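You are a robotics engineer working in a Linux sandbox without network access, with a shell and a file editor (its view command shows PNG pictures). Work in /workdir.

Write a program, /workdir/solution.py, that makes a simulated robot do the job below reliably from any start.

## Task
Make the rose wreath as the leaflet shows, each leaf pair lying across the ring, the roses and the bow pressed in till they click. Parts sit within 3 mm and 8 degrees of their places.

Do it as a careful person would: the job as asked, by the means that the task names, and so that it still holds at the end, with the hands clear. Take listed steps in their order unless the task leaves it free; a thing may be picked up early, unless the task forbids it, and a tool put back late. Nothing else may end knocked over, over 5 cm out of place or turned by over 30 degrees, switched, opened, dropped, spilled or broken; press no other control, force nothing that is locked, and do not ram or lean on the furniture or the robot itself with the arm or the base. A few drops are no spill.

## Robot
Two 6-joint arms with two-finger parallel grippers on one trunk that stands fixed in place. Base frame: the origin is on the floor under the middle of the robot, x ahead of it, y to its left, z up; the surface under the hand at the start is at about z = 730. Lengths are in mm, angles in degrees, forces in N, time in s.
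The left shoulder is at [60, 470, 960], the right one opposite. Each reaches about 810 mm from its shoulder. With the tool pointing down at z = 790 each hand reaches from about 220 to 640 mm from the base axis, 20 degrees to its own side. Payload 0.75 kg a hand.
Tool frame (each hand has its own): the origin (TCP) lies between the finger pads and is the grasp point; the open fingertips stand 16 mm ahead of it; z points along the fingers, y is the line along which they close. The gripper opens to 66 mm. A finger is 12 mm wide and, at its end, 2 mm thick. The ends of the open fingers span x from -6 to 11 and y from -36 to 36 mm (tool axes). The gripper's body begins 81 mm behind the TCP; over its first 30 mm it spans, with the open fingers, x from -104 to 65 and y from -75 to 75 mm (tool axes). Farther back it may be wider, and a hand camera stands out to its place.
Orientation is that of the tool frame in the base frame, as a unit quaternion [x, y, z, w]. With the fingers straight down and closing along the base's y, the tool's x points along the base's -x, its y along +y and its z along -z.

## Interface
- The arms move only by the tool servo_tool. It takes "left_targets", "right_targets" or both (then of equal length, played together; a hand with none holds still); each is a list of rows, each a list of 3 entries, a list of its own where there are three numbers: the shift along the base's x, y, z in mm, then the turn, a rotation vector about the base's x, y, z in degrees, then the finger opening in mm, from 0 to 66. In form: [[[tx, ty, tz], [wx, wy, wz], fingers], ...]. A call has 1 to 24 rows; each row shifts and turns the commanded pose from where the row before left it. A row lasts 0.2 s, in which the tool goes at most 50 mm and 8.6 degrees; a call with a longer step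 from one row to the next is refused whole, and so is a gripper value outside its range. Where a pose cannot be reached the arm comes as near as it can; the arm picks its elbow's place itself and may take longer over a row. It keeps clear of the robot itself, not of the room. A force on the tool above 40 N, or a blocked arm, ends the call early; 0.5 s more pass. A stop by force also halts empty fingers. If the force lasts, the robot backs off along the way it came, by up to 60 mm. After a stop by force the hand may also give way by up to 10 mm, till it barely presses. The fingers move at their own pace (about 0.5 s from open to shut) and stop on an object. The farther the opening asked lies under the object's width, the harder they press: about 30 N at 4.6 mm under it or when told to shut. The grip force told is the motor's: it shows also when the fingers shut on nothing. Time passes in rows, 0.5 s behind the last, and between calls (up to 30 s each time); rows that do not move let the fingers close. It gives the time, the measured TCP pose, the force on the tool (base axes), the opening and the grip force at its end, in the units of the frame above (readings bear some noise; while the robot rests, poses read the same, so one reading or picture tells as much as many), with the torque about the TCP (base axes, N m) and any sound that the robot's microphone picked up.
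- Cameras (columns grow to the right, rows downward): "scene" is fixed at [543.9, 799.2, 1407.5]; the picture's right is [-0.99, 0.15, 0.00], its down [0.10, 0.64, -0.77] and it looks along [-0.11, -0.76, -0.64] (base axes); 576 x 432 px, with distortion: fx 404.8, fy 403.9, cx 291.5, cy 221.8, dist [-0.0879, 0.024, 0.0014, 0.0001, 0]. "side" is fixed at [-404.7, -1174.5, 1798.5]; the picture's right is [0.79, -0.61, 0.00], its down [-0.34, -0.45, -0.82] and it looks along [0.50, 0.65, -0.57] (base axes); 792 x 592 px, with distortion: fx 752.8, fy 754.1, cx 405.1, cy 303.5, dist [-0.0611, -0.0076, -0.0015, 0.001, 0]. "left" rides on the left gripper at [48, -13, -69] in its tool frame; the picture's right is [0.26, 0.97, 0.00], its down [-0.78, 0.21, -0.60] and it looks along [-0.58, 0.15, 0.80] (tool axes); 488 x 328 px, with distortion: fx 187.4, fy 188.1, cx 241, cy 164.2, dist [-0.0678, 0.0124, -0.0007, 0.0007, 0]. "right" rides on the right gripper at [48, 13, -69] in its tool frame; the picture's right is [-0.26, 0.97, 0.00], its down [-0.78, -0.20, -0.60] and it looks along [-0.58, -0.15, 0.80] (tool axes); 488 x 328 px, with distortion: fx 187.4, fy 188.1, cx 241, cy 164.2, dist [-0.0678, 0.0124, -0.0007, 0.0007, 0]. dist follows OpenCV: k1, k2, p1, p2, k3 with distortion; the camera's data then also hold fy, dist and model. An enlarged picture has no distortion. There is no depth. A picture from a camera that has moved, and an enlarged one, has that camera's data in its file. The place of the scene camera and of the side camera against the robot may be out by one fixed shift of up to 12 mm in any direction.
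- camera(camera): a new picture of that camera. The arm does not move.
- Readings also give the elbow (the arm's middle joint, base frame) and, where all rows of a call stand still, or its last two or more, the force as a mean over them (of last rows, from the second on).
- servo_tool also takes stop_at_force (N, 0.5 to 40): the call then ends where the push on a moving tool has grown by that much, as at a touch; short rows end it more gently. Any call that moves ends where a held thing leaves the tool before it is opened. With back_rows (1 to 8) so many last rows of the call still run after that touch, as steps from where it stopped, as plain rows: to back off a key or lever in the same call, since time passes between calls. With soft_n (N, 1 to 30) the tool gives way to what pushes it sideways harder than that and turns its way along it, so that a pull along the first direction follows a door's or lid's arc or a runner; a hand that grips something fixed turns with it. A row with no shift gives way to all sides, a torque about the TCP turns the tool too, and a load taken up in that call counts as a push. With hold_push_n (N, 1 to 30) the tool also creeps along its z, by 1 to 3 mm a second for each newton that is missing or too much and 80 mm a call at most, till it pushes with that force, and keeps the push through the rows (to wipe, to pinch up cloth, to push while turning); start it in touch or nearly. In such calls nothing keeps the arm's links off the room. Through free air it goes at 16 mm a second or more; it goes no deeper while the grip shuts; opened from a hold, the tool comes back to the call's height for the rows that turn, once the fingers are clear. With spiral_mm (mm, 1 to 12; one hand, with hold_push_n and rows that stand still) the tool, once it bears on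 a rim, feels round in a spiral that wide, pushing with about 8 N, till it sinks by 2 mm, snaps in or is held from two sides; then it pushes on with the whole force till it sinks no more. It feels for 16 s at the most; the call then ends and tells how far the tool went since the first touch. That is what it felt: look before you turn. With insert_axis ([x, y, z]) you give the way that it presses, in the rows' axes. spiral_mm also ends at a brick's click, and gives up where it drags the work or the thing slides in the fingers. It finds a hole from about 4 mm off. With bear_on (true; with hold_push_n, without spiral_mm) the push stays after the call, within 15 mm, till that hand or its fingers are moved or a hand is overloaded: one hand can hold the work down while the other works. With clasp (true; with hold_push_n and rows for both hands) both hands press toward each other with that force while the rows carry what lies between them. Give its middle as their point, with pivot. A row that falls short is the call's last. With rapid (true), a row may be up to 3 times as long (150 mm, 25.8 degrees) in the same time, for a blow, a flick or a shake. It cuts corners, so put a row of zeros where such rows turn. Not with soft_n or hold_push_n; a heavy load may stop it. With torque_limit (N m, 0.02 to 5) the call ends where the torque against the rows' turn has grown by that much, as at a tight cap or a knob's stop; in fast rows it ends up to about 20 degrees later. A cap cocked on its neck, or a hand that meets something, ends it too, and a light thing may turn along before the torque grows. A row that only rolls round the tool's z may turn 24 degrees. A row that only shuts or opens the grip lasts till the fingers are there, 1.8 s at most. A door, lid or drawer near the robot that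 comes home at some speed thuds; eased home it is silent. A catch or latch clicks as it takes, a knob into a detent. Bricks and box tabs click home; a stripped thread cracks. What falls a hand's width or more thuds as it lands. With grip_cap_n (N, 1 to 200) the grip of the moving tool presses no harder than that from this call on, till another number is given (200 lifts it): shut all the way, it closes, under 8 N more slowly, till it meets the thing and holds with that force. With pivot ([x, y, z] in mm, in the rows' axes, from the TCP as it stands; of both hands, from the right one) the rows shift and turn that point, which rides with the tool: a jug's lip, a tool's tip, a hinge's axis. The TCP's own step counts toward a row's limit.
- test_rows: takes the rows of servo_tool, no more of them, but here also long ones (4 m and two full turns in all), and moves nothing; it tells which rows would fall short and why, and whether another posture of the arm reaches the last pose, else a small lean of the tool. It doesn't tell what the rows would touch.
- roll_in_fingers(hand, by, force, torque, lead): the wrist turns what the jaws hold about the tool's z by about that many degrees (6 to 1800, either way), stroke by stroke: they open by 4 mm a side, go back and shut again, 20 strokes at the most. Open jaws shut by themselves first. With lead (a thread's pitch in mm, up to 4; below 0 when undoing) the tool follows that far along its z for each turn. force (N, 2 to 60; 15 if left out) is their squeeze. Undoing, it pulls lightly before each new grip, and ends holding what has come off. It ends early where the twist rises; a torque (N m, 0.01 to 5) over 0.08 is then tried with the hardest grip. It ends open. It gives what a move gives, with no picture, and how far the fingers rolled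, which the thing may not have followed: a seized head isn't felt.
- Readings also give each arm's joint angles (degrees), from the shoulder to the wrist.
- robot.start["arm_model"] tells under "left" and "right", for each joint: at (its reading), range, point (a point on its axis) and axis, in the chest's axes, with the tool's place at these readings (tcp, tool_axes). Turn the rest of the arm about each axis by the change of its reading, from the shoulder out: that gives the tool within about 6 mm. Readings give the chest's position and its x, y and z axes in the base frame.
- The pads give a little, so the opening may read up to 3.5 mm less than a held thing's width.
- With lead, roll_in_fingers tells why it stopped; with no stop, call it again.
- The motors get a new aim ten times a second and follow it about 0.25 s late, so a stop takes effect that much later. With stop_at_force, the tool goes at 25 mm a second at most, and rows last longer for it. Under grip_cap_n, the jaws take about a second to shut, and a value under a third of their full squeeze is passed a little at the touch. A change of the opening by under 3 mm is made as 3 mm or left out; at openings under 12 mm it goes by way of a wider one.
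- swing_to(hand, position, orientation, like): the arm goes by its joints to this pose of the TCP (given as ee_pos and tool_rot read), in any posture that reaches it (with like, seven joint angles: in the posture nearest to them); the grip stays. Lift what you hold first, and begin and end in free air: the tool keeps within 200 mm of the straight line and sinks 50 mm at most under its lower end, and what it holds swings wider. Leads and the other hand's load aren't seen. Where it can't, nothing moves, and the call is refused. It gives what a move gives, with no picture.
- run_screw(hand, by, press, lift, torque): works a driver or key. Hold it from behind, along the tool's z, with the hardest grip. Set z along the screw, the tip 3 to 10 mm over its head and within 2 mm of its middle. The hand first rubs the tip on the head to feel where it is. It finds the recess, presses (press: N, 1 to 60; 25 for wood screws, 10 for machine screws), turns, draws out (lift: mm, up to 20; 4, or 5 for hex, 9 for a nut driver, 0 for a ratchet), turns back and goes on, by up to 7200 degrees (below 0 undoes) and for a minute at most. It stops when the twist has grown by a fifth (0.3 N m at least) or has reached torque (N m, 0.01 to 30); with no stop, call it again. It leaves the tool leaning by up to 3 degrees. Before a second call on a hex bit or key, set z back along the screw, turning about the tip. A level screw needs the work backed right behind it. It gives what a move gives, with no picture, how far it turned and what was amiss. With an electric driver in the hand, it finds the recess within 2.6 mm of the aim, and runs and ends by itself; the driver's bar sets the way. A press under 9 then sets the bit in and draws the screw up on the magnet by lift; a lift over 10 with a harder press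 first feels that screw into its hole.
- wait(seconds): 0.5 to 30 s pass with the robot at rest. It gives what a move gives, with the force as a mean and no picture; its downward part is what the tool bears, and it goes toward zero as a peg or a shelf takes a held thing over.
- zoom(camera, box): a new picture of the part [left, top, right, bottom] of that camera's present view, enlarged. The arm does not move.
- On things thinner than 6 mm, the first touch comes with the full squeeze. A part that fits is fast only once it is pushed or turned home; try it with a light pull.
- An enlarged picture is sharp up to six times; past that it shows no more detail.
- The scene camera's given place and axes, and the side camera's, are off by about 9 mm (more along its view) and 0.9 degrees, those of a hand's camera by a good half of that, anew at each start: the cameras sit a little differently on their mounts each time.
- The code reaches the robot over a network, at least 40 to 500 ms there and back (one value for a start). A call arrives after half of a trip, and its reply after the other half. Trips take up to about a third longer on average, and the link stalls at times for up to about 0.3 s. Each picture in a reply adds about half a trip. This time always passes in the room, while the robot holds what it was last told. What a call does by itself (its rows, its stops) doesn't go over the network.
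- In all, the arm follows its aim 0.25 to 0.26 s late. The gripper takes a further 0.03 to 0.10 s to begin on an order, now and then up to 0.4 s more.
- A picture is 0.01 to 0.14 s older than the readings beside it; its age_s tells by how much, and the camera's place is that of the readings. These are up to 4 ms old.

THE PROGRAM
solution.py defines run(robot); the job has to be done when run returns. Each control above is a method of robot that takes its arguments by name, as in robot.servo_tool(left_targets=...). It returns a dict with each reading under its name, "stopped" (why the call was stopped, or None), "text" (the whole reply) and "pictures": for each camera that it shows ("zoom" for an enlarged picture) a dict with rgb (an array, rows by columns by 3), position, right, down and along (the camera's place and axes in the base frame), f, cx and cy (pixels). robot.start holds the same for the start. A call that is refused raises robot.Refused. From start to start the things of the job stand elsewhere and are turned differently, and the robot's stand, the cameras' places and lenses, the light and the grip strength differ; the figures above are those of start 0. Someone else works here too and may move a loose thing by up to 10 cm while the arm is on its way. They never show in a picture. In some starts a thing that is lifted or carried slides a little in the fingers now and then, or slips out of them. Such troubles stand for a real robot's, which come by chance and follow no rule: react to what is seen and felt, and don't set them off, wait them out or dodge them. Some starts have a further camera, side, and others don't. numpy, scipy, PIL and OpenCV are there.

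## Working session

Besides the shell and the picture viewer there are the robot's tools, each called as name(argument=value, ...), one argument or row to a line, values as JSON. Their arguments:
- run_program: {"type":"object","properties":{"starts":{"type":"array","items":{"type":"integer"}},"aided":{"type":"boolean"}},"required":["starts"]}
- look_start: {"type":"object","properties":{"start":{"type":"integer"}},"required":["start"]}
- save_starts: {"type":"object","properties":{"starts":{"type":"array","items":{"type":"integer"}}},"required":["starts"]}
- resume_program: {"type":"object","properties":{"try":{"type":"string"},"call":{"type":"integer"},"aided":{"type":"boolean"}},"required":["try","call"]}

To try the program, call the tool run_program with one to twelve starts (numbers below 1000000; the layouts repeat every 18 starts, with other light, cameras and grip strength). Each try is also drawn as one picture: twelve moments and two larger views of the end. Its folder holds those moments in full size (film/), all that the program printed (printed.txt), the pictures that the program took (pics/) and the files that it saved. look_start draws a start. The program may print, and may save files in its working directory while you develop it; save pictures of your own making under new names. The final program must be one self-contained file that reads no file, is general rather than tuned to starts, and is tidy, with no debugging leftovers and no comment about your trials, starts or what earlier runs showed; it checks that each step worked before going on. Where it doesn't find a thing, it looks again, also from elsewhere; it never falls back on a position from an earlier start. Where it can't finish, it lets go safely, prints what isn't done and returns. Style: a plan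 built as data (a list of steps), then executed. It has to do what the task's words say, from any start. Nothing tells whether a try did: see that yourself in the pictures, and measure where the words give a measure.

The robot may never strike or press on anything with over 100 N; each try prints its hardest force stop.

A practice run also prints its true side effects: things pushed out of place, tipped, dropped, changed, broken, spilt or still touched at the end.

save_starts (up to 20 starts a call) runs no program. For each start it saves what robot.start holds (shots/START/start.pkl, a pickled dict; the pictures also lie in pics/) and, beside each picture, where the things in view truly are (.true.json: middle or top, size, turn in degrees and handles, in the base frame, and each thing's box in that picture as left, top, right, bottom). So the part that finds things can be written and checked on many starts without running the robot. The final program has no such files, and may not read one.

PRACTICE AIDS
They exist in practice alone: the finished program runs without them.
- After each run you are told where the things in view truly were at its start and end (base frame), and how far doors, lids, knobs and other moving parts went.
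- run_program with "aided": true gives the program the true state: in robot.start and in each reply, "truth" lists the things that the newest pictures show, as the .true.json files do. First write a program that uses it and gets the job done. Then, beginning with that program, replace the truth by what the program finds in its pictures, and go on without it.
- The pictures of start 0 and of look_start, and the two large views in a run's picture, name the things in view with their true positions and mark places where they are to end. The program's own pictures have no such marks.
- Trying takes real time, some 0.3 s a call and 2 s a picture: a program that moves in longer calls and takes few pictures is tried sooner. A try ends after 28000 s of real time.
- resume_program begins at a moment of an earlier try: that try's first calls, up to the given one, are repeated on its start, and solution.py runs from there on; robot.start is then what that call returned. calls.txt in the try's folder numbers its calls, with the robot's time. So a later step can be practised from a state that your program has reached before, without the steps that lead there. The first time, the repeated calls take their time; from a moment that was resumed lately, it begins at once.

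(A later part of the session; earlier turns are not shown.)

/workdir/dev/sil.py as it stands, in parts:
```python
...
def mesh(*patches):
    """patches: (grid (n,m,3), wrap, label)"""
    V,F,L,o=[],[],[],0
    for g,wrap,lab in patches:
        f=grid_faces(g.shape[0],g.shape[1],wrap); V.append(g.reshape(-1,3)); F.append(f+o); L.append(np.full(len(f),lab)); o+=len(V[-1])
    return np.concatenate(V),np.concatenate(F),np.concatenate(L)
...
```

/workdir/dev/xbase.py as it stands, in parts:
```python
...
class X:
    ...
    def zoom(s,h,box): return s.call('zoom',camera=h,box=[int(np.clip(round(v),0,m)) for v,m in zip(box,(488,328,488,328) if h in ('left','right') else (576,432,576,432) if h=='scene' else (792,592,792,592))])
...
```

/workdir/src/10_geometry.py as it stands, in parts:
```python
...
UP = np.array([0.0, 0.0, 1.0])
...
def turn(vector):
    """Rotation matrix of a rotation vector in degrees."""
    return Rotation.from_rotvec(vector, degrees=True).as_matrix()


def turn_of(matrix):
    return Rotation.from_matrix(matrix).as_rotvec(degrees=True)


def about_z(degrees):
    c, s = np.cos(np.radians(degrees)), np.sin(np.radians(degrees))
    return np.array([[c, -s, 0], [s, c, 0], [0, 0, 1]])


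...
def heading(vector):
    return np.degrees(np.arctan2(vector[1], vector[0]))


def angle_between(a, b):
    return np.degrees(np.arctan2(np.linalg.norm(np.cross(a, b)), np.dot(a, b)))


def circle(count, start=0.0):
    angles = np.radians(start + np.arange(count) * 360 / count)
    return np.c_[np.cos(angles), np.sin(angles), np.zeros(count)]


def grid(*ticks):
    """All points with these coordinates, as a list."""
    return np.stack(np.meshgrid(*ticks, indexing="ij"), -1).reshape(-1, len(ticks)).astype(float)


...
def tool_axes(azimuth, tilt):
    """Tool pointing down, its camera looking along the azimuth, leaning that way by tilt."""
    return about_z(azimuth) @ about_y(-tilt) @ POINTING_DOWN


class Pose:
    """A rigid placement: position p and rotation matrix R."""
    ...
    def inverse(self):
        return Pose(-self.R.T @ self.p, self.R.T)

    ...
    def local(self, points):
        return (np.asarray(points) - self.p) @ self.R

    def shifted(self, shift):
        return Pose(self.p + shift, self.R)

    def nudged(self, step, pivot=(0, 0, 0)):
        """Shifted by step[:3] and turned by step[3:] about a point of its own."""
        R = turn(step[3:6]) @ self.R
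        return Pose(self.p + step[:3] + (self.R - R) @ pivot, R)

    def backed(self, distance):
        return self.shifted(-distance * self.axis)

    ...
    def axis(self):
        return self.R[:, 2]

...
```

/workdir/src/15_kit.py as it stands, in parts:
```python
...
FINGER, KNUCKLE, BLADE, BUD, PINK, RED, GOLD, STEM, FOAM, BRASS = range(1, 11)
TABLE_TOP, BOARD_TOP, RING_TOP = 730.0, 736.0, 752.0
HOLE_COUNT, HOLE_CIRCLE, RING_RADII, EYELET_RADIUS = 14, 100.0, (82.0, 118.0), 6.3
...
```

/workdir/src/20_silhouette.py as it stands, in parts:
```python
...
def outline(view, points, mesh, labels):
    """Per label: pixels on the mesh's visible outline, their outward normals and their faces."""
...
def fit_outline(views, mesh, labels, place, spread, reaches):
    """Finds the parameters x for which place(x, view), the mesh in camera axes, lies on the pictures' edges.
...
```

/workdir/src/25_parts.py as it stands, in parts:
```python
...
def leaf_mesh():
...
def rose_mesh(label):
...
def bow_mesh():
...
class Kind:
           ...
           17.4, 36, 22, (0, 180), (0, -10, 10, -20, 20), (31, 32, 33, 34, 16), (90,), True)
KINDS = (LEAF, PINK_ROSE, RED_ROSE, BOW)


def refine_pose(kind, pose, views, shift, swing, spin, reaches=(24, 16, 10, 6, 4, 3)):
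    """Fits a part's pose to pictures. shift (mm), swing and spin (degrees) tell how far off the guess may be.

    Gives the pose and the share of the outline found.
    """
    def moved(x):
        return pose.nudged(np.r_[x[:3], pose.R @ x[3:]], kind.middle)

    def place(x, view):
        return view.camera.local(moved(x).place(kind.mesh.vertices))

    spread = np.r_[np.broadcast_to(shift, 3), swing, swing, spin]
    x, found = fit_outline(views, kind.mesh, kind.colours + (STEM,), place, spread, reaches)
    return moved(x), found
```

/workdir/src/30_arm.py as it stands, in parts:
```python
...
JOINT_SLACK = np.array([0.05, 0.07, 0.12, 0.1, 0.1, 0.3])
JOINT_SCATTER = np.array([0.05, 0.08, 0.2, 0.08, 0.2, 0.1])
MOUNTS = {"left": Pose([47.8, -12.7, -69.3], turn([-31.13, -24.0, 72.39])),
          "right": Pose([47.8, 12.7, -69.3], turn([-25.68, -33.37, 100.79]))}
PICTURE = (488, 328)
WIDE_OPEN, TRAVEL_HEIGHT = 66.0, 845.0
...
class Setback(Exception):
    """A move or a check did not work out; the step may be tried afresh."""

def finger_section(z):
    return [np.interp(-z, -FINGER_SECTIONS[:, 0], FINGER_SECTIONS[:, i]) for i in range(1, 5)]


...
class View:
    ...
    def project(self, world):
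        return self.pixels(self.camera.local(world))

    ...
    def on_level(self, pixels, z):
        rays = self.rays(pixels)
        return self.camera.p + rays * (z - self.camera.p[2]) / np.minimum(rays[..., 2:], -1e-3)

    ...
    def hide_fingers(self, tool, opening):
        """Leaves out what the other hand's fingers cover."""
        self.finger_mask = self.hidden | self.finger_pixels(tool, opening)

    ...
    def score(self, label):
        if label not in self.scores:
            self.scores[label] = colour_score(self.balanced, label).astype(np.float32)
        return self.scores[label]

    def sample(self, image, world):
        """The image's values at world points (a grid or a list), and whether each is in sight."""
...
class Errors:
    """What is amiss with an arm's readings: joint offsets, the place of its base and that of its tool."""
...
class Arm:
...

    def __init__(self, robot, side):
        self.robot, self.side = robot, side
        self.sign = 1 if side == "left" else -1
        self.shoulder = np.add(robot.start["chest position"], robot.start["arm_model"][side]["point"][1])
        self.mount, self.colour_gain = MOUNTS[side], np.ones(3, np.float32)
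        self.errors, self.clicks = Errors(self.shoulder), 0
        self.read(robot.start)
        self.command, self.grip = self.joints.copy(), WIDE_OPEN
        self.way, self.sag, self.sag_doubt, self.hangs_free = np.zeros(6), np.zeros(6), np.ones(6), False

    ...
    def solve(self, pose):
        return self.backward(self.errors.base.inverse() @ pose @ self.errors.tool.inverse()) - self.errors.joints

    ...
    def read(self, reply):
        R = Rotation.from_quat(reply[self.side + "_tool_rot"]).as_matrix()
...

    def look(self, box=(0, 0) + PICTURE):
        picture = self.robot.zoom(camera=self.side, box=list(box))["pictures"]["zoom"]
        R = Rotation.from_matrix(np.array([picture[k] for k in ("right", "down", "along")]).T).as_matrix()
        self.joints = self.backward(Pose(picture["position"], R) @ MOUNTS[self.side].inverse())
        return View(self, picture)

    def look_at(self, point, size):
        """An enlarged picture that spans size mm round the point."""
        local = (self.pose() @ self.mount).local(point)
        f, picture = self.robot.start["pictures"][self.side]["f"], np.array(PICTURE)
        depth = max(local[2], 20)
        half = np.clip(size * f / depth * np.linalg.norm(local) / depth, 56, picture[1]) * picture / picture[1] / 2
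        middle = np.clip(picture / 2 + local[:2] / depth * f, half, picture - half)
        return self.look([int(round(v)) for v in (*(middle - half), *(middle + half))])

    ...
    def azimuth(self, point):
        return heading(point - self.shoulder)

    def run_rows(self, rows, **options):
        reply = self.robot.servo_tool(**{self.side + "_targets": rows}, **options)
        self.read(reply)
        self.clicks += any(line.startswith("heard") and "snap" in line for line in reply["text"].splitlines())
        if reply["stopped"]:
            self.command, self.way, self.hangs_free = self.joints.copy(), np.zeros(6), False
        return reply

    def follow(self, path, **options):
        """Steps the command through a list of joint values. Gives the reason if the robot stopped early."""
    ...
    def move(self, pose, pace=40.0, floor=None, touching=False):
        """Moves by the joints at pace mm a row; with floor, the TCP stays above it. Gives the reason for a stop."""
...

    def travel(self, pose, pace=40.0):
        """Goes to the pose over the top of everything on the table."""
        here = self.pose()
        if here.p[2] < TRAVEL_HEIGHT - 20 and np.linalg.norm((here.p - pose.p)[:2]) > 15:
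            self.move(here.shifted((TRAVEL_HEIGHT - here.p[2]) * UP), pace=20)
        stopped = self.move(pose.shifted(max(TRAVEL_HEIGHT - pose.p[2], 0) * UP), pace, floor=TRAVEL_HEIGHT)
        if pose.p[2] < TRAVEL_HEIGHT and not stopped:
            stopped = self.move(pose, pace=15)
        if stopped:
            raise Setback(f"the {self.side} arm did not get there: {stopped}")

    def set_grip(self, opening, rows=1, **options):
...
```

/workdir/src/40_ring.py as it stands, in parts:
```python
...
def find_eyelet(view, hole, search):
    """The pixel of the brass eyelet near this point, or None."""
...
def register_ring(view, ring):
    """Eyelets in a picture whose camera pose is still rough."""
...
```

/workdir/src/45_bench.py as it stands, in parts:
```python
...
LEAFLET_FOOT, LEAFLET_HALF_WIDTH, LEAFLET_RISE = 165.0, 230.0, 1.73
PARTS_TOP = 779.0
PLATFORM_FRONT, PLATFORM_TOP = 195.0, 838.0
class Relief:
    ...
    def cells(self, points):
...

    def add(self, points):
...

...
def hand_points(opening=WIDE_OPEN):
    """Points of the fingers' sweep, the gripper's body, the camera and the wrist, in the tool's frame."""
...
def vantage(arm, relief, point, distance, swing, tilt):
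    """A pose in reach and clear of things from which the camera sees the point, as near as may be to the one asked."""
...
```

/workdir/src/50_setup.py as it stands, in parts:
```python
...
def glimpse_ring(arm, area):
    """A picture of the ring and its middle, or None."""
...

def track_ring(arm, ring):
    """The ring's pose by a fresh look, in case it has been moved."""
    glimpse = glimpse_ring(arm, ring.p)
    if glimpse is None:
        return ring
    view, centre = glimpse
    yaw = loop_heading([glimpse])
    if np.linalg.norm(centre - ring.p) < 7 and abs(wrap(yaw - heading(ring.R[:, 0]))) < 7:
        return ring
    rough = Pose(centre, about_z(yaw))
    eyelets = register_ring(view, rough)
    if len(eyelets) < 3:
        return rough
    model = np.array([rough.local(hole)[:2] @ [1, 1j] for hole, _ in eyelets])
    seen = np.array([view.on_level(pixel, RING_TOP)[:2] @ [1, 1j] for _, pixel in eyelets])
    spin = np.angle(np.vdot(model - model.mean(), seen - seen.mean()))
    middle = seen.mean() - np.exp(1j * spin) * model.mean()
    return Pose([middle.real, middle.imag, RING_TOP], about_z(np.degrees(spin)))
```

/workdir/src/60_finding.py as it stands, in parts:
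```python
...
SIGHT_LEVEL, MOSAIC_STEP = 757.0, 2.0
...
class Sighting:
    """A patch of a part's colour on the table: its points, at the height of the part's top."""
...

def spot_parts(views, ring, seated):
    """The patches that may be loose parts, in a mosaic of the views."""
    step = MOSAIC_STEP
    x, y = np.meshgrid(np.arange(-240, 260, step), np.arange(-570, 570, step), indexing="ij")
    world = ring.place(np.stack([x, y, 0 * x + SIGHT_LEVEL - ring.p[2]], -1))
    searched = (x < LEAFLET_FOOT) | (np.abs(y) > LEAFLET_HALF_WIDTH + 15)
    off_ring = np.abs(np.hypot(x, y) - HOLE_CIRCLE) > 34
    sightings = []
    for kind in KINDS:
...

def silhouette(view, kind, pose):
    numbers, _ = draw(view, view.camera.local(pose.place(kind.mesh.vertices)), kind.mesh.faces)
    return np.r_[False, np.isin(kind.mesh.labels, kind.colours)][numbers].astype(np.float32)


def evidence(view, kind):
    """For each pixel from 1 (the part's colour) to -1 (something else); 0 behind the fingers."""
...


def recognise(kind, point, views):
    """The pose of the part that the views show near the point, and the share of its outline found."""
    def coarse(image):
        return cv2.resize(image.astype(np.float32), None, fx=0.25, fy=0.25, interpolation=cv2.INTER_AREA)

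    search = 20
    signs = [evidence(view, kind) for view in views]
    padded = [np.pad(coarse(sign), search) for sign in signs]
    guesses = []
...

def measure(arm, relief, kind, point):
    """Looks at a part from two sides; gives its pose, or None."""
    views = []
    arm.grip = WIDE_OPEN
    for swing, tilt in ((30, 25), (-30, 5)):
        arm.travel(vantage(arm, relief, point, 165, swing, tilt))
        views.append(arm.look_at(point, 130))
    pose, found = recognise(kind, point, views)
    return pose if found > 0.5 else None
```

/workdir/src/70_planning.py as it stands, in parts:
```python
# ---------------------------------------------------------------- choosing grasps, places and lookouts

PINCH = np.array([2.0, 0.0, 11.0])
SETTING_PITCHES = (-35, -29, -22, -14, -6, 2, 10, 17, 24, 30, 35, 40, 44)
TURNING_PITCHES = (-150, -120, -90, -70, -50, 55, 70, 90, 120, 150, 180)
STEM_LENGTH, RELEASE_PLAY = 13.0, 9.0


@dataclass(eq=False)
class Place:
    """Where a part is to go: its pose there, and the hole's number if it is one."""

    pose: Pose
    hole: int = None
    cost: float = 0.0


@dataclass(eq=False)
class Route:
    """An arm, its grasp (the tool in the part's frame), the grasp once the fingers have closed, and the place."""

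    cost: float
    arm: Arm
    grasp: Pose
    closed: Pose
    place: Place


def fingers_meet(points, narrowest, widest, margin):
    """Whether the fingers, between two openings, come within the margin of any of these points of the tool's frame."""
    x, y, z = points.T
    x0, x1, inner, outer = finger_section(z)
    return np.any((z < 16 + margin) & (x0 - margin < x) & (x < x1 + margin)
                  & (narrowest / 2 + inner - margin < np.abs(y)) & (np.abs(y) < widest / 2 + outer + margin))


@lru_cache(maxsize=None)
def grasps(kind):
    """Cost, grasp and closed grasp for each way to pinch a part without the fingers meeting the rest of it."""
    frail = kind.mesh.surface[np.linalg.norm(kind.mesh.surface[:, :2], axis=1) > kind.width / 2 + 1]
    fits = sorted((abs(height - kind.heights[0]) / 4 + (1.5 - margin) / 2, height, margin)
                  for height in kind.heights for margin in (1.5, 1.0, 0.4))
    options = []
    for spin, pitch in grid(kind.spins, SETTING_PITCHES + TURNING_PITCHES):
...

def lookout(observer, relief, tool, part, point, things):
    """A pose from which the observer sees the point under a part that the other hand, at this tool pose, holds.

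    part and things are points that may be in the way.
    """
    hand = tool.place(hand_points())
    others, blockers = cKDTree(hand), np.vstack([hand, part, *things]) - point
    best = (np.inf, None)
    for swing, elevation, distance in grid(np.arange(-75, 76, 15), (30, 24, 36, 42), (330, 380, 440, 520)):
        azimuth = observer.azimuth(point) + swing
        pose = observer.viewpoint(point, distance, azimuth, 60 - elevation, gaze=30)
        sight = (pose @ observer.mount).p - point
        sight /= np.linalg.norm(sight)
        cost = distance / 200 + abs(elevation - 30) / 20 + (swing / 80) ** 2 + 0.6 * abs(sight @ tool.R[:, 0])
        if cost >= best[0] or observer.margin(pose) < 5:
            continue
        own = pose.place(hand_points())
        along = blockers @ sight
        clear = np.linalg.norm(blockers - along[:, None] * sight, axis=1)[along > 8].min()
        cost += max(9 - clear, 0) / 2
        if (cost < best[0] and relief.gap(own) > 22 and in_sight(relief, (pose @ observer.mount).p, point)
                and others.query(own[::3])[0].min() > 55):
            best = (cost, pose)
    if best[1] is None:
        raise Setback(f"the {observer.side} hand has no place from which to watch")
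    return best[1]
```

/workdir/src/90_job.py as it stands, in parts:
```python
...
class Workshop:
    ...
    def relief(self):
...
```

```bash
cd /workdir; cp -r src tmp/src_ctx5; python3 - <<'EOF'
import re
p='src/25_parts.py'; s=open(p).read()
a=s.index('@dataclass(eq=False)\nclass Kind'); b=s.index('def refine_pose')
s=s[:a]+'''SETTING_PITCHES = (-35, -29, -22, -14, -6, 2, 10, 17, 24, 30, 35, 40, 44)
TURNING_PITCHES = (-150, -120, -90, -70, -50, 55, 70, 90, 120, 150, 180)


@dataclass(eq=False)
class Pinch:
    """A way to hold a part between the fingertips."""

    width: float        # across the gripped faces
    opening: float      # of the fingers on their way in
    narrowest: float    # opening down to which they must stay clear of blades, loops and tails
    force: float
    heights: tuple      # up the stem, the best first
    spins: range        # turns of the hand round the stem at which the grip is firm
    pitches: tuple = SETTING_PITCHES + TURNING_PITCHES
    rolls: tuple = (0,)  # sideways leans of the hand that the closing fingers put right
    cost: float = 0.0


@dataclass(eq=False)
class Kind:
    """A kind of part: its shape and colours, how it may lie, and how it is held and set."""

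    name: str
    mesh: Mesh
    colours: tuple
    symmetry: int       # degrees round the stem after which it looks the same
    middle: np.ndarray
    rests: tuple        # tilt and heading of "up" in the part's frame, for each way it can lie
    stops: tuple        # the rests in which it may be put down on the way, each with its cost
    pinches: tuple
    turns: tuple        # of its x from the ring's radius, at which it is to sit
    clicks: bool

    @property
    def crown(self):
        """The middle of its top."""
        points = self.mesh.vertices
        return points[np.hypot(points[:, 0], points[:, 1]) < 4, 2].max() * UP


def rose_kind(name, label):
    return Kind(name, rose_mesh(label), (label,), 72, 28 * UP,
                rests=((0, 0), (55, 0), (55, 36), (115, 0), (180, 0)), stops=((55, 0, 0), (55, 36, 0), (0, 0, 5)),
                pinches=(Pinch(44, 62, 50, 10, (27,), range(0, 360, 36)),), turns=tuple(range(0, 360, 20)), clicks=True)


BY_THE_STEM = Pinch(5.8, 20, 3, 22, (6, 5, 4), range(0, 360, 30), (-150, -120, -90, 90, 120, 150, 180), (0, -15, 15), 2)
LEAF = Kind("leaf pair", leaf_mesh(), (BLADE, BUD), 180, 21 * UP,
            rests=((0, 0), (47, 90), (65, 90), (95, 90), (123, 90), (160, 0)), stops=((0, 0, 0), (65, 90, 1)),
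            pinches=(Pinch(13, 29, 7, 22, (24.5, 25.5, 26.5, 27.5, 28.5, 29.5), range(0, 360, 15)), BY_THE_STEM),
            turns=(0, 180), clicks=False)
PINK_ROSE, RED_ROSE = rose_kind("pink rose", PINK), rose_kind("red rose", RED)
BOW = Kind("bow", bow_mesh(), (GOLD,), 360, 27 * UP,
           rests=((0, 0), (23, 90), (41, -7), (41, -173), (67, -90), (180, 0)), stops=((23, 90, 0), (0, 0, 1.5)),
           pinches=(Pinch(17.4, 36, 22, 22, (31, 32, 33, 34, 16), range(0, 360, 180), rolls=(0, -10, 10, -20, 20)),
                    BY_THE_STEM),
           turns=(90,), clicks=True)
KINDS = (LEAF, PINK_ROSE, RED_ROSE, BOW)


def leaning(tilt, bearing):
    """The rotation of a part that rests so."""
    return turn(np.cross(circle(1, bearing)[0], UP) * tilt)


'''+s[b:]
open(p,'w').write(s)

p='src/30_arm.py'; s=open(p).read()
s=s.replace('''JOINT_SCATTER = np.array([0.05, 0.08, 0.2, 0.08, 0.2, 0.1])
''','''JOINT_SCATTER = np.array([0.05, 0.08, 0.2, 0.08, 0.2, 0.1])
JOINT_STIFFNESS = np.array([0.75, 4.6, 3.9, 0.3, 0.65, 0.18])  # N m for each degree
''')
s=s.replace('''def finger_section(z):''','''class Link:
    """The robot's controls, with a count of the clicks that its microphone has picked up."""

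    def __init__(self, robot):
        self.robot, self.start, self.clicks = robot, robot.start, 0

    def call(self, control, **arguments):
        reply = getattr(self.robot, control)(**arguments)
        self.clicks += any(line.startswith("heard") and "snap" in line for line in reply["text"].splitlines())
        return reply


def finger_section(z):''')
s=s.replace('''    def __init__(self, robot, side):
        self.robot, self.side = robot, side''','''    def __init__(self, link, side):
        self.link, self.side = link, side''')
s=s.replace('np.add(robot.start["chest position"], robot.start["arm_model"]','np.add(link.start["chest position"], link.start["arm_model"]')
s=s.replace('''        self.errors, self.clicks = Errors(self.shoulder), 0
        self.read(robot.start)''','''        self.errors = Errors(self.shoulder)
        self.read(link.start)''')
s=s.replace('self.robot.zoom(camera=self.side, box=list(box))','self.link.call("zoom", camera=self.side, box=list(box))')
s=s.replace('self.robot.start["pictures"][self.side]["f"]','self.link.start["pictures"][self.side]["f"]')
s=s.replace('''self.robot.servo_tool(**{self.side + "_targets": rows}, **options)
        self.read(reply)
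        self.clicks += any(line.startswith("heard") and "snap" in line for line in reply["text"].splitlines())
''','''self.link.call("servo_tool", **{self.side + "_targets": rows}, **options)
        self.read(reply)
''')
s=s.replace('''    def travel(self, pose, pace=40.0):''','''    def bear(self, pose, point, force):
        """Pushes with a point of the tool, which is held up at this pose, by setting the soft joints beyond it."""
        q = self.solve(pose)
        levers = np.array([self.pose(q + step).place(point) - pose.place(point) for step in np.eye(6) / 100])
        goal = q + self.lead() + np.degrees(levers / 10) @ force / JOINT_STIFFNESS
        self.hangs_free = False
        return self.follow([self.command + share * (goal - self.command) for share in (0.25, 0.5, 0.75, 1, 1)])

    def travel(self, pose, pace=40.0):''')
open(p,'w').write(s)

p='src/50_setup.py'; s=open(p).read()
a=s.index('def track_ring')
s=s[:a]+'''def track_ring(arm, ring):
    """The ring's pose by a fresh look at its free eyelets, in case it has been moved."""
    glimpse = glimpse_ring(arm, ring.p)
    eyelets = register_ring(glimpse[0], Pose(glimpse[1], ring.R)) if glimpse else []
    if len(eyelets) < 3:
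        return ring
    model = np.array([(hole - glimpse[1])[:2] @ [1, 1j] for hole, _ in eyelets])
    seen = np.array([glimpse[0].on_level(pixel, RING_TOP)[:2] @ [1, 1j] for _, pixel in eyelets])
    spin = np.exp(1j * np.angle(np.vdot(model - model.mean(), seen - seen.mean())))
    middle = seen.mean() - spin * model.mean()
    if np.abs(middle + spin * model - seen).max() > 3 or np.abs(model + ring.p[:2] @ [1, 1j] - seen).mean() < 6:
        return ring
    return Pose([middle.real, middle.imag, RING_TOP], about_z(np.angle(spin, deg=True)) @ ring.R)


'''
open(p,'w').write(s)

p='src/60_finding.py'; s=open(p).read()
a=s.index('def spot_parts'); b=s.index('def silhouette')
s=s[:a]+'''def colour_mosaics(views, world, off_ring):
    """For each kind, how much these points look like it, each in the view that sees it most steeply."""
    mosaics, steepest = np.zeros((len(KINDS),) + off_ring.shape, np.float32), np.full(off_ring.shape, 0.45)
    for view in views:
        values = np.array([view.sample(view.score(kind.colours[0]), world)[0] for kind in KINDS])
        buds, seen = view.sample(view.score(BUD), world)
        values[KINDS.index(LEAF)] = np.maximum(values[KINDS.index(LEAF)], off_ring * buds)
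        steepness = seen * (view.camera.p[2] - SIGHT_LEVEL) / np.linalg.norm(world - view.camera.p, axis=-1)
        mosaics, steepest = np.where(steepness > steepest, values, mosaics), np.maximum(steepest, steepness)
    return mosaics


def spot_parts(views, ring, seated):
    """The patches that may be loose parts."""
    x, y = np.meshgrid(np.arange(-240, 260, MOSAIC_STEP), np.arange(-570, 570, MOSAIC_STEP), indexing="ij")
    world = ring.place(np.stack([x, y, 0 * x + SIGHT_LEVEL - ring.p[2]], -1))
    searched = ((x < LEAFLET_FOOT) | (np.abs(y) > LEAFLET_HALF_WIDTH + 15)) & (world[..., 0] > PLATFORM_FRONT + 20)
    mosaics = colour_mosaics(views, world, np.abs(np.hypot(x, y) - HOLE_CIRCLE) > 34)
    prevailing = np.argmax([cv2.GaussianBlur(mosaic, (0, 0), 4) * (0.7 if kind is PINK_ROSE else 1)
                            for kind, mosaic in zip(KINDS, mosaics)], axis=0)
    loop = ring.place(grid(np.arange(122, 146, 3), np.arange(-12, 13, 3), [0]))
    sightings = []
    for index, kind in enumerate(KINDS):
        alike = ROSES if kind in ROSES else (kind,)
        free = np.ones(x.shape, np.uint8)
        for points in [pose.place(kind.mesh.vertices) for other, pose in seated if other in alike] + [loop] * (kind in ROSES):
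            free[tuple(np.round((ring.local(points)[:, :2] - [x[0, 0], y[0, 0]]) / MOSAIC_STEP).astype(int).T)] = 0
        mask = cv2.erode(free, np.ones((13, 13))) * ((mosaics[index] > 0.5) & (prevailing == index) & searched)
        mask = cv2.morphologyEx(mask, cv2.MORPH_OPEN, np.ones((2, 2)))
        count, numbers = cv2.connectedComponents(cv2.dilate(mask, cv2.getStructuringElement(cv2.MORPH_ELLIPSE, (11, 11))))
        rise = PARTS_TOP - 6 * (kind is LEAF) - SIGHT_LEVEL
        sightings += [Sighting(kind, world[(numbers == number) & (mask > 0)] + rise * UP) for number in range(1, count)]
    return [sighting for sighting in sightings if 0.12 < sighting.share < 3.5]


def postures(kind):
    """Rotations in which a part may be found."""
    for tilt, bearing in kind.rests:
        for yaw in range(0, kind.symmetry if tilt % 180 == 0 else 360, 20):
            yield about_z(yaw) @ leaning(tilt, bearing)


'''+s[b:]
s=s.replace('''def recognise(kind''','''def has_own_colour(kind, pose, views):
    """Whether the part's colour prevails over those of the other kinds inside its outline."""
    amounts = [sum((silhouette(view, kind, pose) * evidence(view, other)).sum() for view in views) for other in KINDS]
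    return KINDS[np.argmax(amounts)] is kind


def recognise(kind''')
a=s.index('def measure')
s=s[:a]+'''def measure(arm, relief, kind, point):
    """Looks at a part from two sides; gives its pose, or None."""
    views = []
    arm.grip = WIDE_OPEN
    for swing, tilt in ((30, 25), (-30, 5)):
        arm.travel(vantage(arm, relief, point, 165, swing, tilt))
        views.append(arm.look_at(point, 130))
    pose, found = recognise(kind, point, views)
    return pose if found > 0.5 and has_own_colour(kind, pose, views) else None


'''
open(p,'w').write(s)
s=open('src/25_parts.py').read().replace('KINDS = (LEAF, PINK_ROSE, RED_ROSE, BOW)','KINDS, ROSES = (LEAF, PINK_ROSE, RED_ROSE, BOW), (PINK_ROSE, RED_ROSE)'); open('src/25_parts.py','w').write(s)

p='src/70_planning.py'; s=open(p).read()
a=s.index('def lookout')
s='''# ---------------------------------------------------------------- choosing grasps, places and lookouts

PINCH_POINT, FINGERTIP = np.array([2.0, 0.0, 11.0]), np.array([2.5, 0.0, 16.0])
STEM_LENGTH, RELEASE_PLAY = 13.0, 9.0


@dataclass(eq=False)
class Grasp:
    """The tool's pose in a part's frame: as it comes in, and once the fingers have closed."""

    cost: float
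    pinch: Pinch
    open: Pose
    closed: Pose


@dataclass(eq=False)
class Place:
    """Where a part is to go: its pose there, and the hole's number if it is one."""

    pose: Pose
    hole: int = None
    cost: float = 0.0


@dataclass(eq=False)
class Route:
    """Which arm takes a part how, and where to."""

    cost: float
    arm: Arm
    grasp: Grasp
    place: Place = None


def cheapest_first(options):
    return sorted((option for option in options if option.cost < np.inf), key=lambda option: option.cost)


def fingers_meet(points, narrowest, widest, margin):
    """Whether the fingers, between two openings, come within the margin of any of these points of the tool's frame."""
    x, y, z = points.T
    x0, x1, inner, outer = finger_section(z)
    return np.any((z < 16 + margin) & (x0 - margin < x) & (x < x1 + margin)
                  & (narrowest / 2 + inner - margin < np.abs(y)) & (np.abs(y) < widest / 2 + outer + margin))


def pinch_grasps(kind, pinch):
    """The ways to pinch a part so without the fingers meeting the rest of it."""
    frail = kind.mesh.surface[np.linalg.norm(kind.mesh.surface[:, :2], axis=1) > pinch.width / 2 + 1]
    fits = sorted((abs(height - pinch.heights[0]) / 4 + (1.5 - margin) / 2, height, margin)
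                  for height in pinch.heights for margin in (1.5, 1.0, 0.4))
    for spin, pitch in grid(pinch.spins, pinch.pitches):
        R = tool_axes(spin, pitch)
        for cost, height, margin in fits:
            closed = Pose(height * UP - R @ PINCH_POINT, R)
            if not fingers_meet(closed.local(frail), pinch.narrowest, pinch.opening, margin):
                cost += pinch.cost + 0.5 * (kind is LEAF) * np.sin(np.radians(spin)) ** 2
                for roll in pinch.rolls:
                    rolled = closed.nudged(np.r_[0, 0, 0, roll * circle(1, spin)[0]], PINCH_POINT)
                    yield Grasp(cost + (roll / 12) ** 2, pinch, rolled, closed)
                break


@lru_cache(maxsize=None)
def grasps(kind):
    return [grasp for pinch in kind.pinches for grasp in pinch_grasps(kind, pinch)]


def strain(arm, relief, tool, opening):
    """How hard it is for the arm to work at this pose: 0 is easy, infinity impossible."""
    lean = np.degrees(np.arccos(np.clip(-tool.axis[2], -1, 1)))
    margin = arm.margin(tool) if lean < 65 else 0
    if margin > 2:
        margin = min(margin, arm.margin(tool.backed(45)) + 2, arm.margin(tool.shifted(60 * UP)) + 2)
    if margin <= 2:
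        return np.inf
    gap = relief.gap(tool.place(hand_points(opening)))
    if gap < 2:
        return np.inf
    return (max(16 - margin, 0) / 10) ** 2 + (max(8 - gap, 0) / 6) ** 2 + (lean / 35) ** 2


def best_place(arm, relief, pinch, tool, places, limit=np.inf):
    """The cost and the place to which the arm can best bring a part; tool is the hand's pose in the part's frame."""
    best = limit, None
    for place in cheapest_first(places):
        if place.cost >= best[0]:
            break
        cost = place.cost + strain(arm, relief, (place.pose @ tool).shifted(2 * UP), pinch.width + RELEASE_PLAY)
        if cost < best[0]:
            best = cost, place
    return best


def ways_to_pick(arms, relief, kind, pose):
    """Routes, as yet without a place, for each way to take the part at this pose."""
    return cheapest_first(Route(grasp.cost + strain(arm, relief, pose @ grasp.open, grasp.pinch.opening), arm, grasp)
                          for arm in arms if np.linalg.norm(pose.p - arm.shoulder) < 820 for grasp in grasps(kind))


def best_route(picks, relief, places, limit):
    """The easiest way to take a part to one of the places, if there is one under the cost limit."""
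    best, least = None, min((place.cost for place in places), default=np.inf)
    for pick in picks:
        if pick.cost + least >= limit:
            break
        more, place = best_place(pick.arm, relief, pick.grasp.pinch, pick.grasp.closed, places, limit - pick.cost)
        if place is not None:
            best, limit = Route(pick.cost + more, pick.arm, pick.grasp, place), pick.cost + more
    return best


def hole_mouth(ring, hole):
    return ring.place(HOLE_CIRCLE * circle(HOLE_COUNT)[hole])


def seats(ring, kind, hole):
    foot = hole_mouth(ring, hole) - STEM_LENGTH * UP
    return [Place(Pose(foot, ring.R @ about_z(hole * 360 / HOLE_COUNT + spin)), hole) for spin in kind.turns]


def free_spot(arms, relief, ring):
    """The free spot of the board that both arms reach best."""
    spots = ring.place(grid(np.arange(-135, 136, 15), np.arange(-200, 201, 10), [BOARD_TOP - RING_TOP]))
    room = cv2.distanceTransform((relief.heights <= BOARD_TOP).astype(np.uint8), cv2.DIST_L2, 3) * relief.step
    far = np.max([np.linalg.norm((spots - arm.shoulder)[:, :2], axis=1) for arm in arms], axis=0)
    cramped = np.maximum(54 - room[relief.cells(spots)], 0) + np.maximum(PLATFORM_FRONT + 130 - spots[:, 0], 0) / 4
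    return spots[np.argmin(far + 6 * cramped)]


def resting(kind, spot, R):
    """The pose of a part that is turned so and touches the board with its middle over the spot."""
    return Pose(spot - (R @ kind.middle) * [1, 1, 0] - (kind.mesh.vertices @ R[2]).min() * UP, R)


def stopovers(arms, relief, kind, spot, goals):
    """Ways to rest a part on the spot; each costs what it then takes to bring the part to one of the goals."""
    endings = cheapest_first(Route(grasp.cost + best_place(arm, relief, grasp.pinch, grasp.closed, goals)[0], arm, grasp)
                             for arm in arms for grasp in grasps(kind))

    def onward(pose):
        best = 14.0
        for ending in endings:
            if ending.cost >= best:
                break
            best = min(best, ending.cost + strain(ending.arm, relief, pose @ ending.grasp.open, ending.grasp.pinch.opening))
        return best

    places = []
    for tilt, bearing, risk in kind.stops:
        poses = [resting(kind, spot, about_z(yaw) @ leaning(tilt, bearing)) for yaw in range(0, 360, 20)]
        costs = np.array([onward(pose) for pose in poses])
        costs = risk + 0.6 * costs + 0.2 * (np.roll(costs, 1) + np.roll(costs, -1))
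        places += [Place(pose @ Pose(R=about_z(spin)), cost=cost) for pose, cost in zip(poses, costs)
                   for spin in range(0, 360 if tilt else 1, kind.symmetry)]
    return places


def lying_places(spot, kind, pose):
    """Ways to let a part topple onto the spot, best from little height and not upside down."""
    places, across = [], np.cross(pose.axis, UP) + 1e-6 * pose.R[:, 0]
    for righting, yaw in grid(np.arange(0, pose.tilt + 1, 20), np.arange(0, 360, 30)):
        lying = resting(kind, spot, about_z(yaw) @ turn(righting * across / np.linalg.norm(across)) @ pose.R)
        places += [Place(lying.shifted(drop * UP), cost=max(lying.tilt - 65, 0) / 10 + drop / 8) for drop in (1, 8, 25)]
    return places


def pressing_pose(arm, relief, point):
    """The most upright pose in which the fingertips bear on the point, and the point of the tool that does."""
    for lean in range(0, 57, 3):
        R = tool_axes(arm.azimuth(point), lean)
        edge = FINGERTIP + [min(lean / 2.3, 4.8), 0, 0]
        tool = Pose(point - R @ edge, R)
        if min(arm.margin(tool), arm.margin(tool.backed(30))) > 8 and relief.gap(tool.place(hand_points(8.0))) > -3:
            return tool, edge
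    raise Setback(f"the {arm.side} hand cannot press at {np.round(point)}")


'''+s[a:]
open(p,'w').write(s)
EOF
cat > src/80_handling.py <<'EOF'
# ---------------------------------------------------------------- taking, setting and pressing a part

PECK_LEADS = (0, 0, 0, 1.2, -1.2, 0, 0, 2, -2, 0, 1, -1, 0, 2.8, -2.8, 0, 1.5, -1.5)
PRESS_FORCES = (5, 10, 14, 18, 22, 26, 30)


def settle(arm, tool, tolerance, pace=8.0, tries=5):
    """Moves till the fingertips are within the tolerance of where this tool pose has them."""
    for _ in range(tries):
        if arm.move(tool, pace):
            raise Setback(f"the {arm.side} hand was stopped on its way")
        miss = np.linalg.norm(arm.pose().place(FINGERTIP) - tool.place(FINGERTIP))
        if miss < tolerance:
            return
    if miss > tolerance + 2.5:
        raise Setback(f"the {arm.side} hand stays {miss:.0f} mm off its aim")


class Hold:
    """A part in the fingers: its pose in the tool's frame, and how much more the foam is squashed than they tell.

    offset leads from where the holding arm reckons the part to where the other arm's camera sees it.
    """

    def __init__(self, arm, kind, pinch, held):
        self.arm, self.kind, self.pinch, self.held = arm, kind, pinch, held
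        self.squash, self.offset, self.depth_doubt = 0.0, np.zeros(3), 2.5

    @property
    def pose(self):
        return (self.arm.pose() @ self.held).shifted(self.offset)

    @property
    def filled(self):
        return self.arm.opening > 0.25 * self.pinch.width

    def tool_for(self, pose):
        return pose.shifted(-self.offset) @ self.held.inverse()

    def shape(self, held, squash):
        points, middle = held.place(self.kind.mesh.vertices), held.place(self.kind.middle)
        points[:, 1] = middle[1] + (points[:, 1] - middle[1]) * (min((self.arm.opening + 1.5) / self.pinch.width, 1) - squash)
        return points

    def fit(self, own, side, guess, slack):
        tool, middle = self.arm.pose(), self.kind.middle

        def offset(x):
            return self.offset if side is None else self.offset + side.camera.R @ x[7:]

        def place(x, view):
            points = self.shape(guess.nudged(x, middle), self.squash + x[6] / 20)
            return self.arm.mount.local(points) if view is own else view.camera.local(tool.place(points) + offset(x))

        spread = np.r_[slack * np.array([2, 1, 2, 3, 6, 3]), 2, [] if side is None else [2.5, 2.5, self.depth_doubt]]
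        x, found = fit_outline([own] if side is None else [own, side], self.kind.mesh, self.kind.colours + (STEM,),
                               place, spread, (24, 16, 10, 6, 4, 3))
        return found, guess.nudged(x, middle), self.squash + x[6] / 20, offset(x)

    def sight(self, side=None, guesses=()):
        """Measures the part afresh in the hand's own camera, and in a view from the side if there is one."""
        own = self.arm.look_at((self.arm.pose() @ self.held).place(self.kind.middle), 100)
        if side is not None:
            side.hide_fingers(self.arm.pose().shifted(self.offset), self.arm.opening)
        fits = [self.fit(own, side, guess, 1.0) for guess in (self.held, *guesses)]
        if max(fit[0] for fit in fits) < 0.6:
            slips = ([0, 0, 6, 0, 0, 0], [6, 0, 0, 0, 0, 0], [-6, 0, 0, 0, 0, 0], [0, 0, 0, 0, 22, 0], [0, 0, 0, 0, -22, 0])
            fits += [self.fit(own, side, self.held.nudged(np.array(slip), self.kind.middle), 2.0) for slip in slips]
        found, held, squash, offset = max(fits, key=lambda fit: fit[0])
        if found < 0.35 or not self.filled:
            raise Setback(f"the {self.kind.name} is not in the fingers as it should be")
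        self.held, self.squash, self.offset = held, squash, offset
        if side is not None:
            self.depth_doubt = 0.2

    def bring(self, goal, height, pace=4.0, touching=False):
        """Moves the stem's tip to this height over the goal; the hand only turns if the part is clearly askew."""
        goal, here = goal.shifted(height * UP), self.pose
        if touching or np.linalg.norm(turn_of(goal.R @ here.R.T)) < 2:
            goal = Pose(goal.p, here.R)
        stopped = self.arm.move(self.tool_for(goal), pace, touching=touching)
        if stopped:
            raise Setback(f"the {self.kind.name} could not be brought to its place: {stopped}")

    def twist(self, degrees, sink=0.0):
        """Turns the part round the upright through its stem's tip, and lowers it."""
        here = self.pose
        self.arm.move(self.tool_for(Pose(here.p - sink * UP, about_z(degrees) @ here.R)), 2.5, touching=True)

    def release(self):
        """Opens the fingers by degrees, so that the part can settle between them, and draws the hand back."""
        openings = self.pinch.width + np.array([1.5, 1.5, 1.5, 5, 5, RELEASE_PLAY])
        self.arm.grip = float(openings[-1])
        self.arm.run_rows([[[0, 0, 0], [0, 0, 0], float(opening)] for opening in openings])
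        self.arm.move(self.arm.pose().backed(32), pace=6)


def grip(route, kind, pose):
    """Closes the fingers on the part at this pose, after a last look at it."""
    arm, pinch, tool = route.arm, route.grasp.pinch, route.grasp.open
    arm.grip = pinch.opening
    arm.travel((pose @ tool).backed(55))
    settle(arm, (pose @ tool).backed(24), 3.0)
    pose, found = refine_pose(kind, pose, [arm.look_at(pose.place(kind.middle), 115)], 3, 1.5, 3)
    if found < 0.45:
        raise Setback(f"the {kind.name} is no longer where it was seen")
    settle(arm, (pose @ tool).backed(7), 2.0, pace=5)
    settle(arm, pose @ tool, 1.5, pace=4)
    arm.set_grip(0, rows=8, grip_cap_n=pinch.force)
    hold = Hold(arm, kind, pinch, arm.pose().inverse() @ pose)
    if not hold.filled or (kind in ROSES and arm.opening < 0.55 * pinch.width):
        hold.release()
        raise Setback(f"the {kind.name} got away from the closing fingers")
    return hold


def feed_stem(hold, observer, goal):
    """Feeds the stem into the hole in light pecks, each aimed by the observer's camera.

    goal is the part's pose with its tip in the hole's mouth; gives it as the observer has seen it.
    The camera tells distance least well, so a peck that lands on the ring corrects it, and later pecks vary it.
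    """
    hold.bring(goal, 11, pace=8)
    for peck, lead in enumerate(PECK_LEADS):
        side = observer.look_at(goal.p + 12 * UP, 85)
        eyelet = find_eyelet(side, goal.p, 5 if peck else 12)
        if eyelet is not None:
            goal = Pose(side.on_level(eyelet, RING_TOP), goal.R)
        elif peck == 0:
            raise Setback("the hole is not where it was")
        aim = goal.shifted(lead * circle(1, heading(goal.p - side.camera.p))[0])
        hold.sight(side)
        if np.linalg.norm((hold.pose.p - aim.p)[:2]) > 2 or np.linalg.norm(turn_of(aim.R @ hold.pose.R.T)) > 3:
            hold.bring(aim, 6)
        for depth in (4.5, 7.5):
            hold.bring(aim, -depth, pace=2.5, touching=True)
            side = observer.look_at(goal.p + 12 * UP, 85)
            hold.sight(side)
            sunk = RING_TOP - hold.pose.p[2]
            if sunk > 3.8:
                return goal
            if depth - sunk > 3:
                break
        hold.offset = hold.offset + 0.6 * (side.on_level(side.project(hold.pose.p), RING_TOP + 0.2) - hold.pose.p)
        hold.bring(goal, 7)
    raise Setback(f"the stem of the {hold.kind.name} does not find the hole")


def plumb(hold, observer, pose):
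    """Holds the part upright just over the pose, by the observer's camera."""
    hold.bring(pose, 10, pace=8)
    for height in (5, 4):
        hold.sight(observer.look_at(pose.p + 16 * UP, 90))
        hold.bring(pose, height)


def press(arm, relief, kind, pose):
    """Presses straight down on a part's top with the fingertips, harder and harder till it clicks. Tells if it did."""
    tool, edge = pressing_pose(arm, relief, pose.place(kind.crown))
    arm.grip = kind.pinches[0].opening
    if angle_between(arm.pose().axis, tool.axis) > 25 or np.linalg.norm(arm.pose().p - tool.p) > 60:
        arm.travel(tool.backed(30))
    settle(arm, tool.backed(22), 3.0)
    pose, found = refine_pose(kind, pose, [arm.look_at(pose.place(kind.middle), 115)], (3, 3, 1.5), 1.5, 4)
    if found < 0.4:
        raise Setback(f"the {kind.name} is no longer where it was set")
    tool, heard = tool.shifted(pose.place(kind.crown) - tool.place(edge)), arm.link.clicks
    arm.grip = 8.0
    settle(arm, tool.shifted(7 * UP), 1.5, pace=4)
    arm.move(tool, pace=3, touching=True)
    for force in PRESS_FORCES if kind.clicks else (3,):
        sunk = (tool.place(edge) - arm.pose().place(edge))[2]
        if sunk > 8 or arm.bear(tool.shifted(-sunk * UP), edge, -force * UP) or arm.link.clicks > heard:
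            break
    arm.bear(tool, edge, 0 * UP)
    arm.move(tool.shifted(6 * UP), pace=4, touching=True)
    arm.grip = kind.pinches[0].opening
    arm.move(tool.shifted(12 * UP).backed(18), pace=8)
    return arm.link.clicks > heard


EOF
```

```text
(no output)
```

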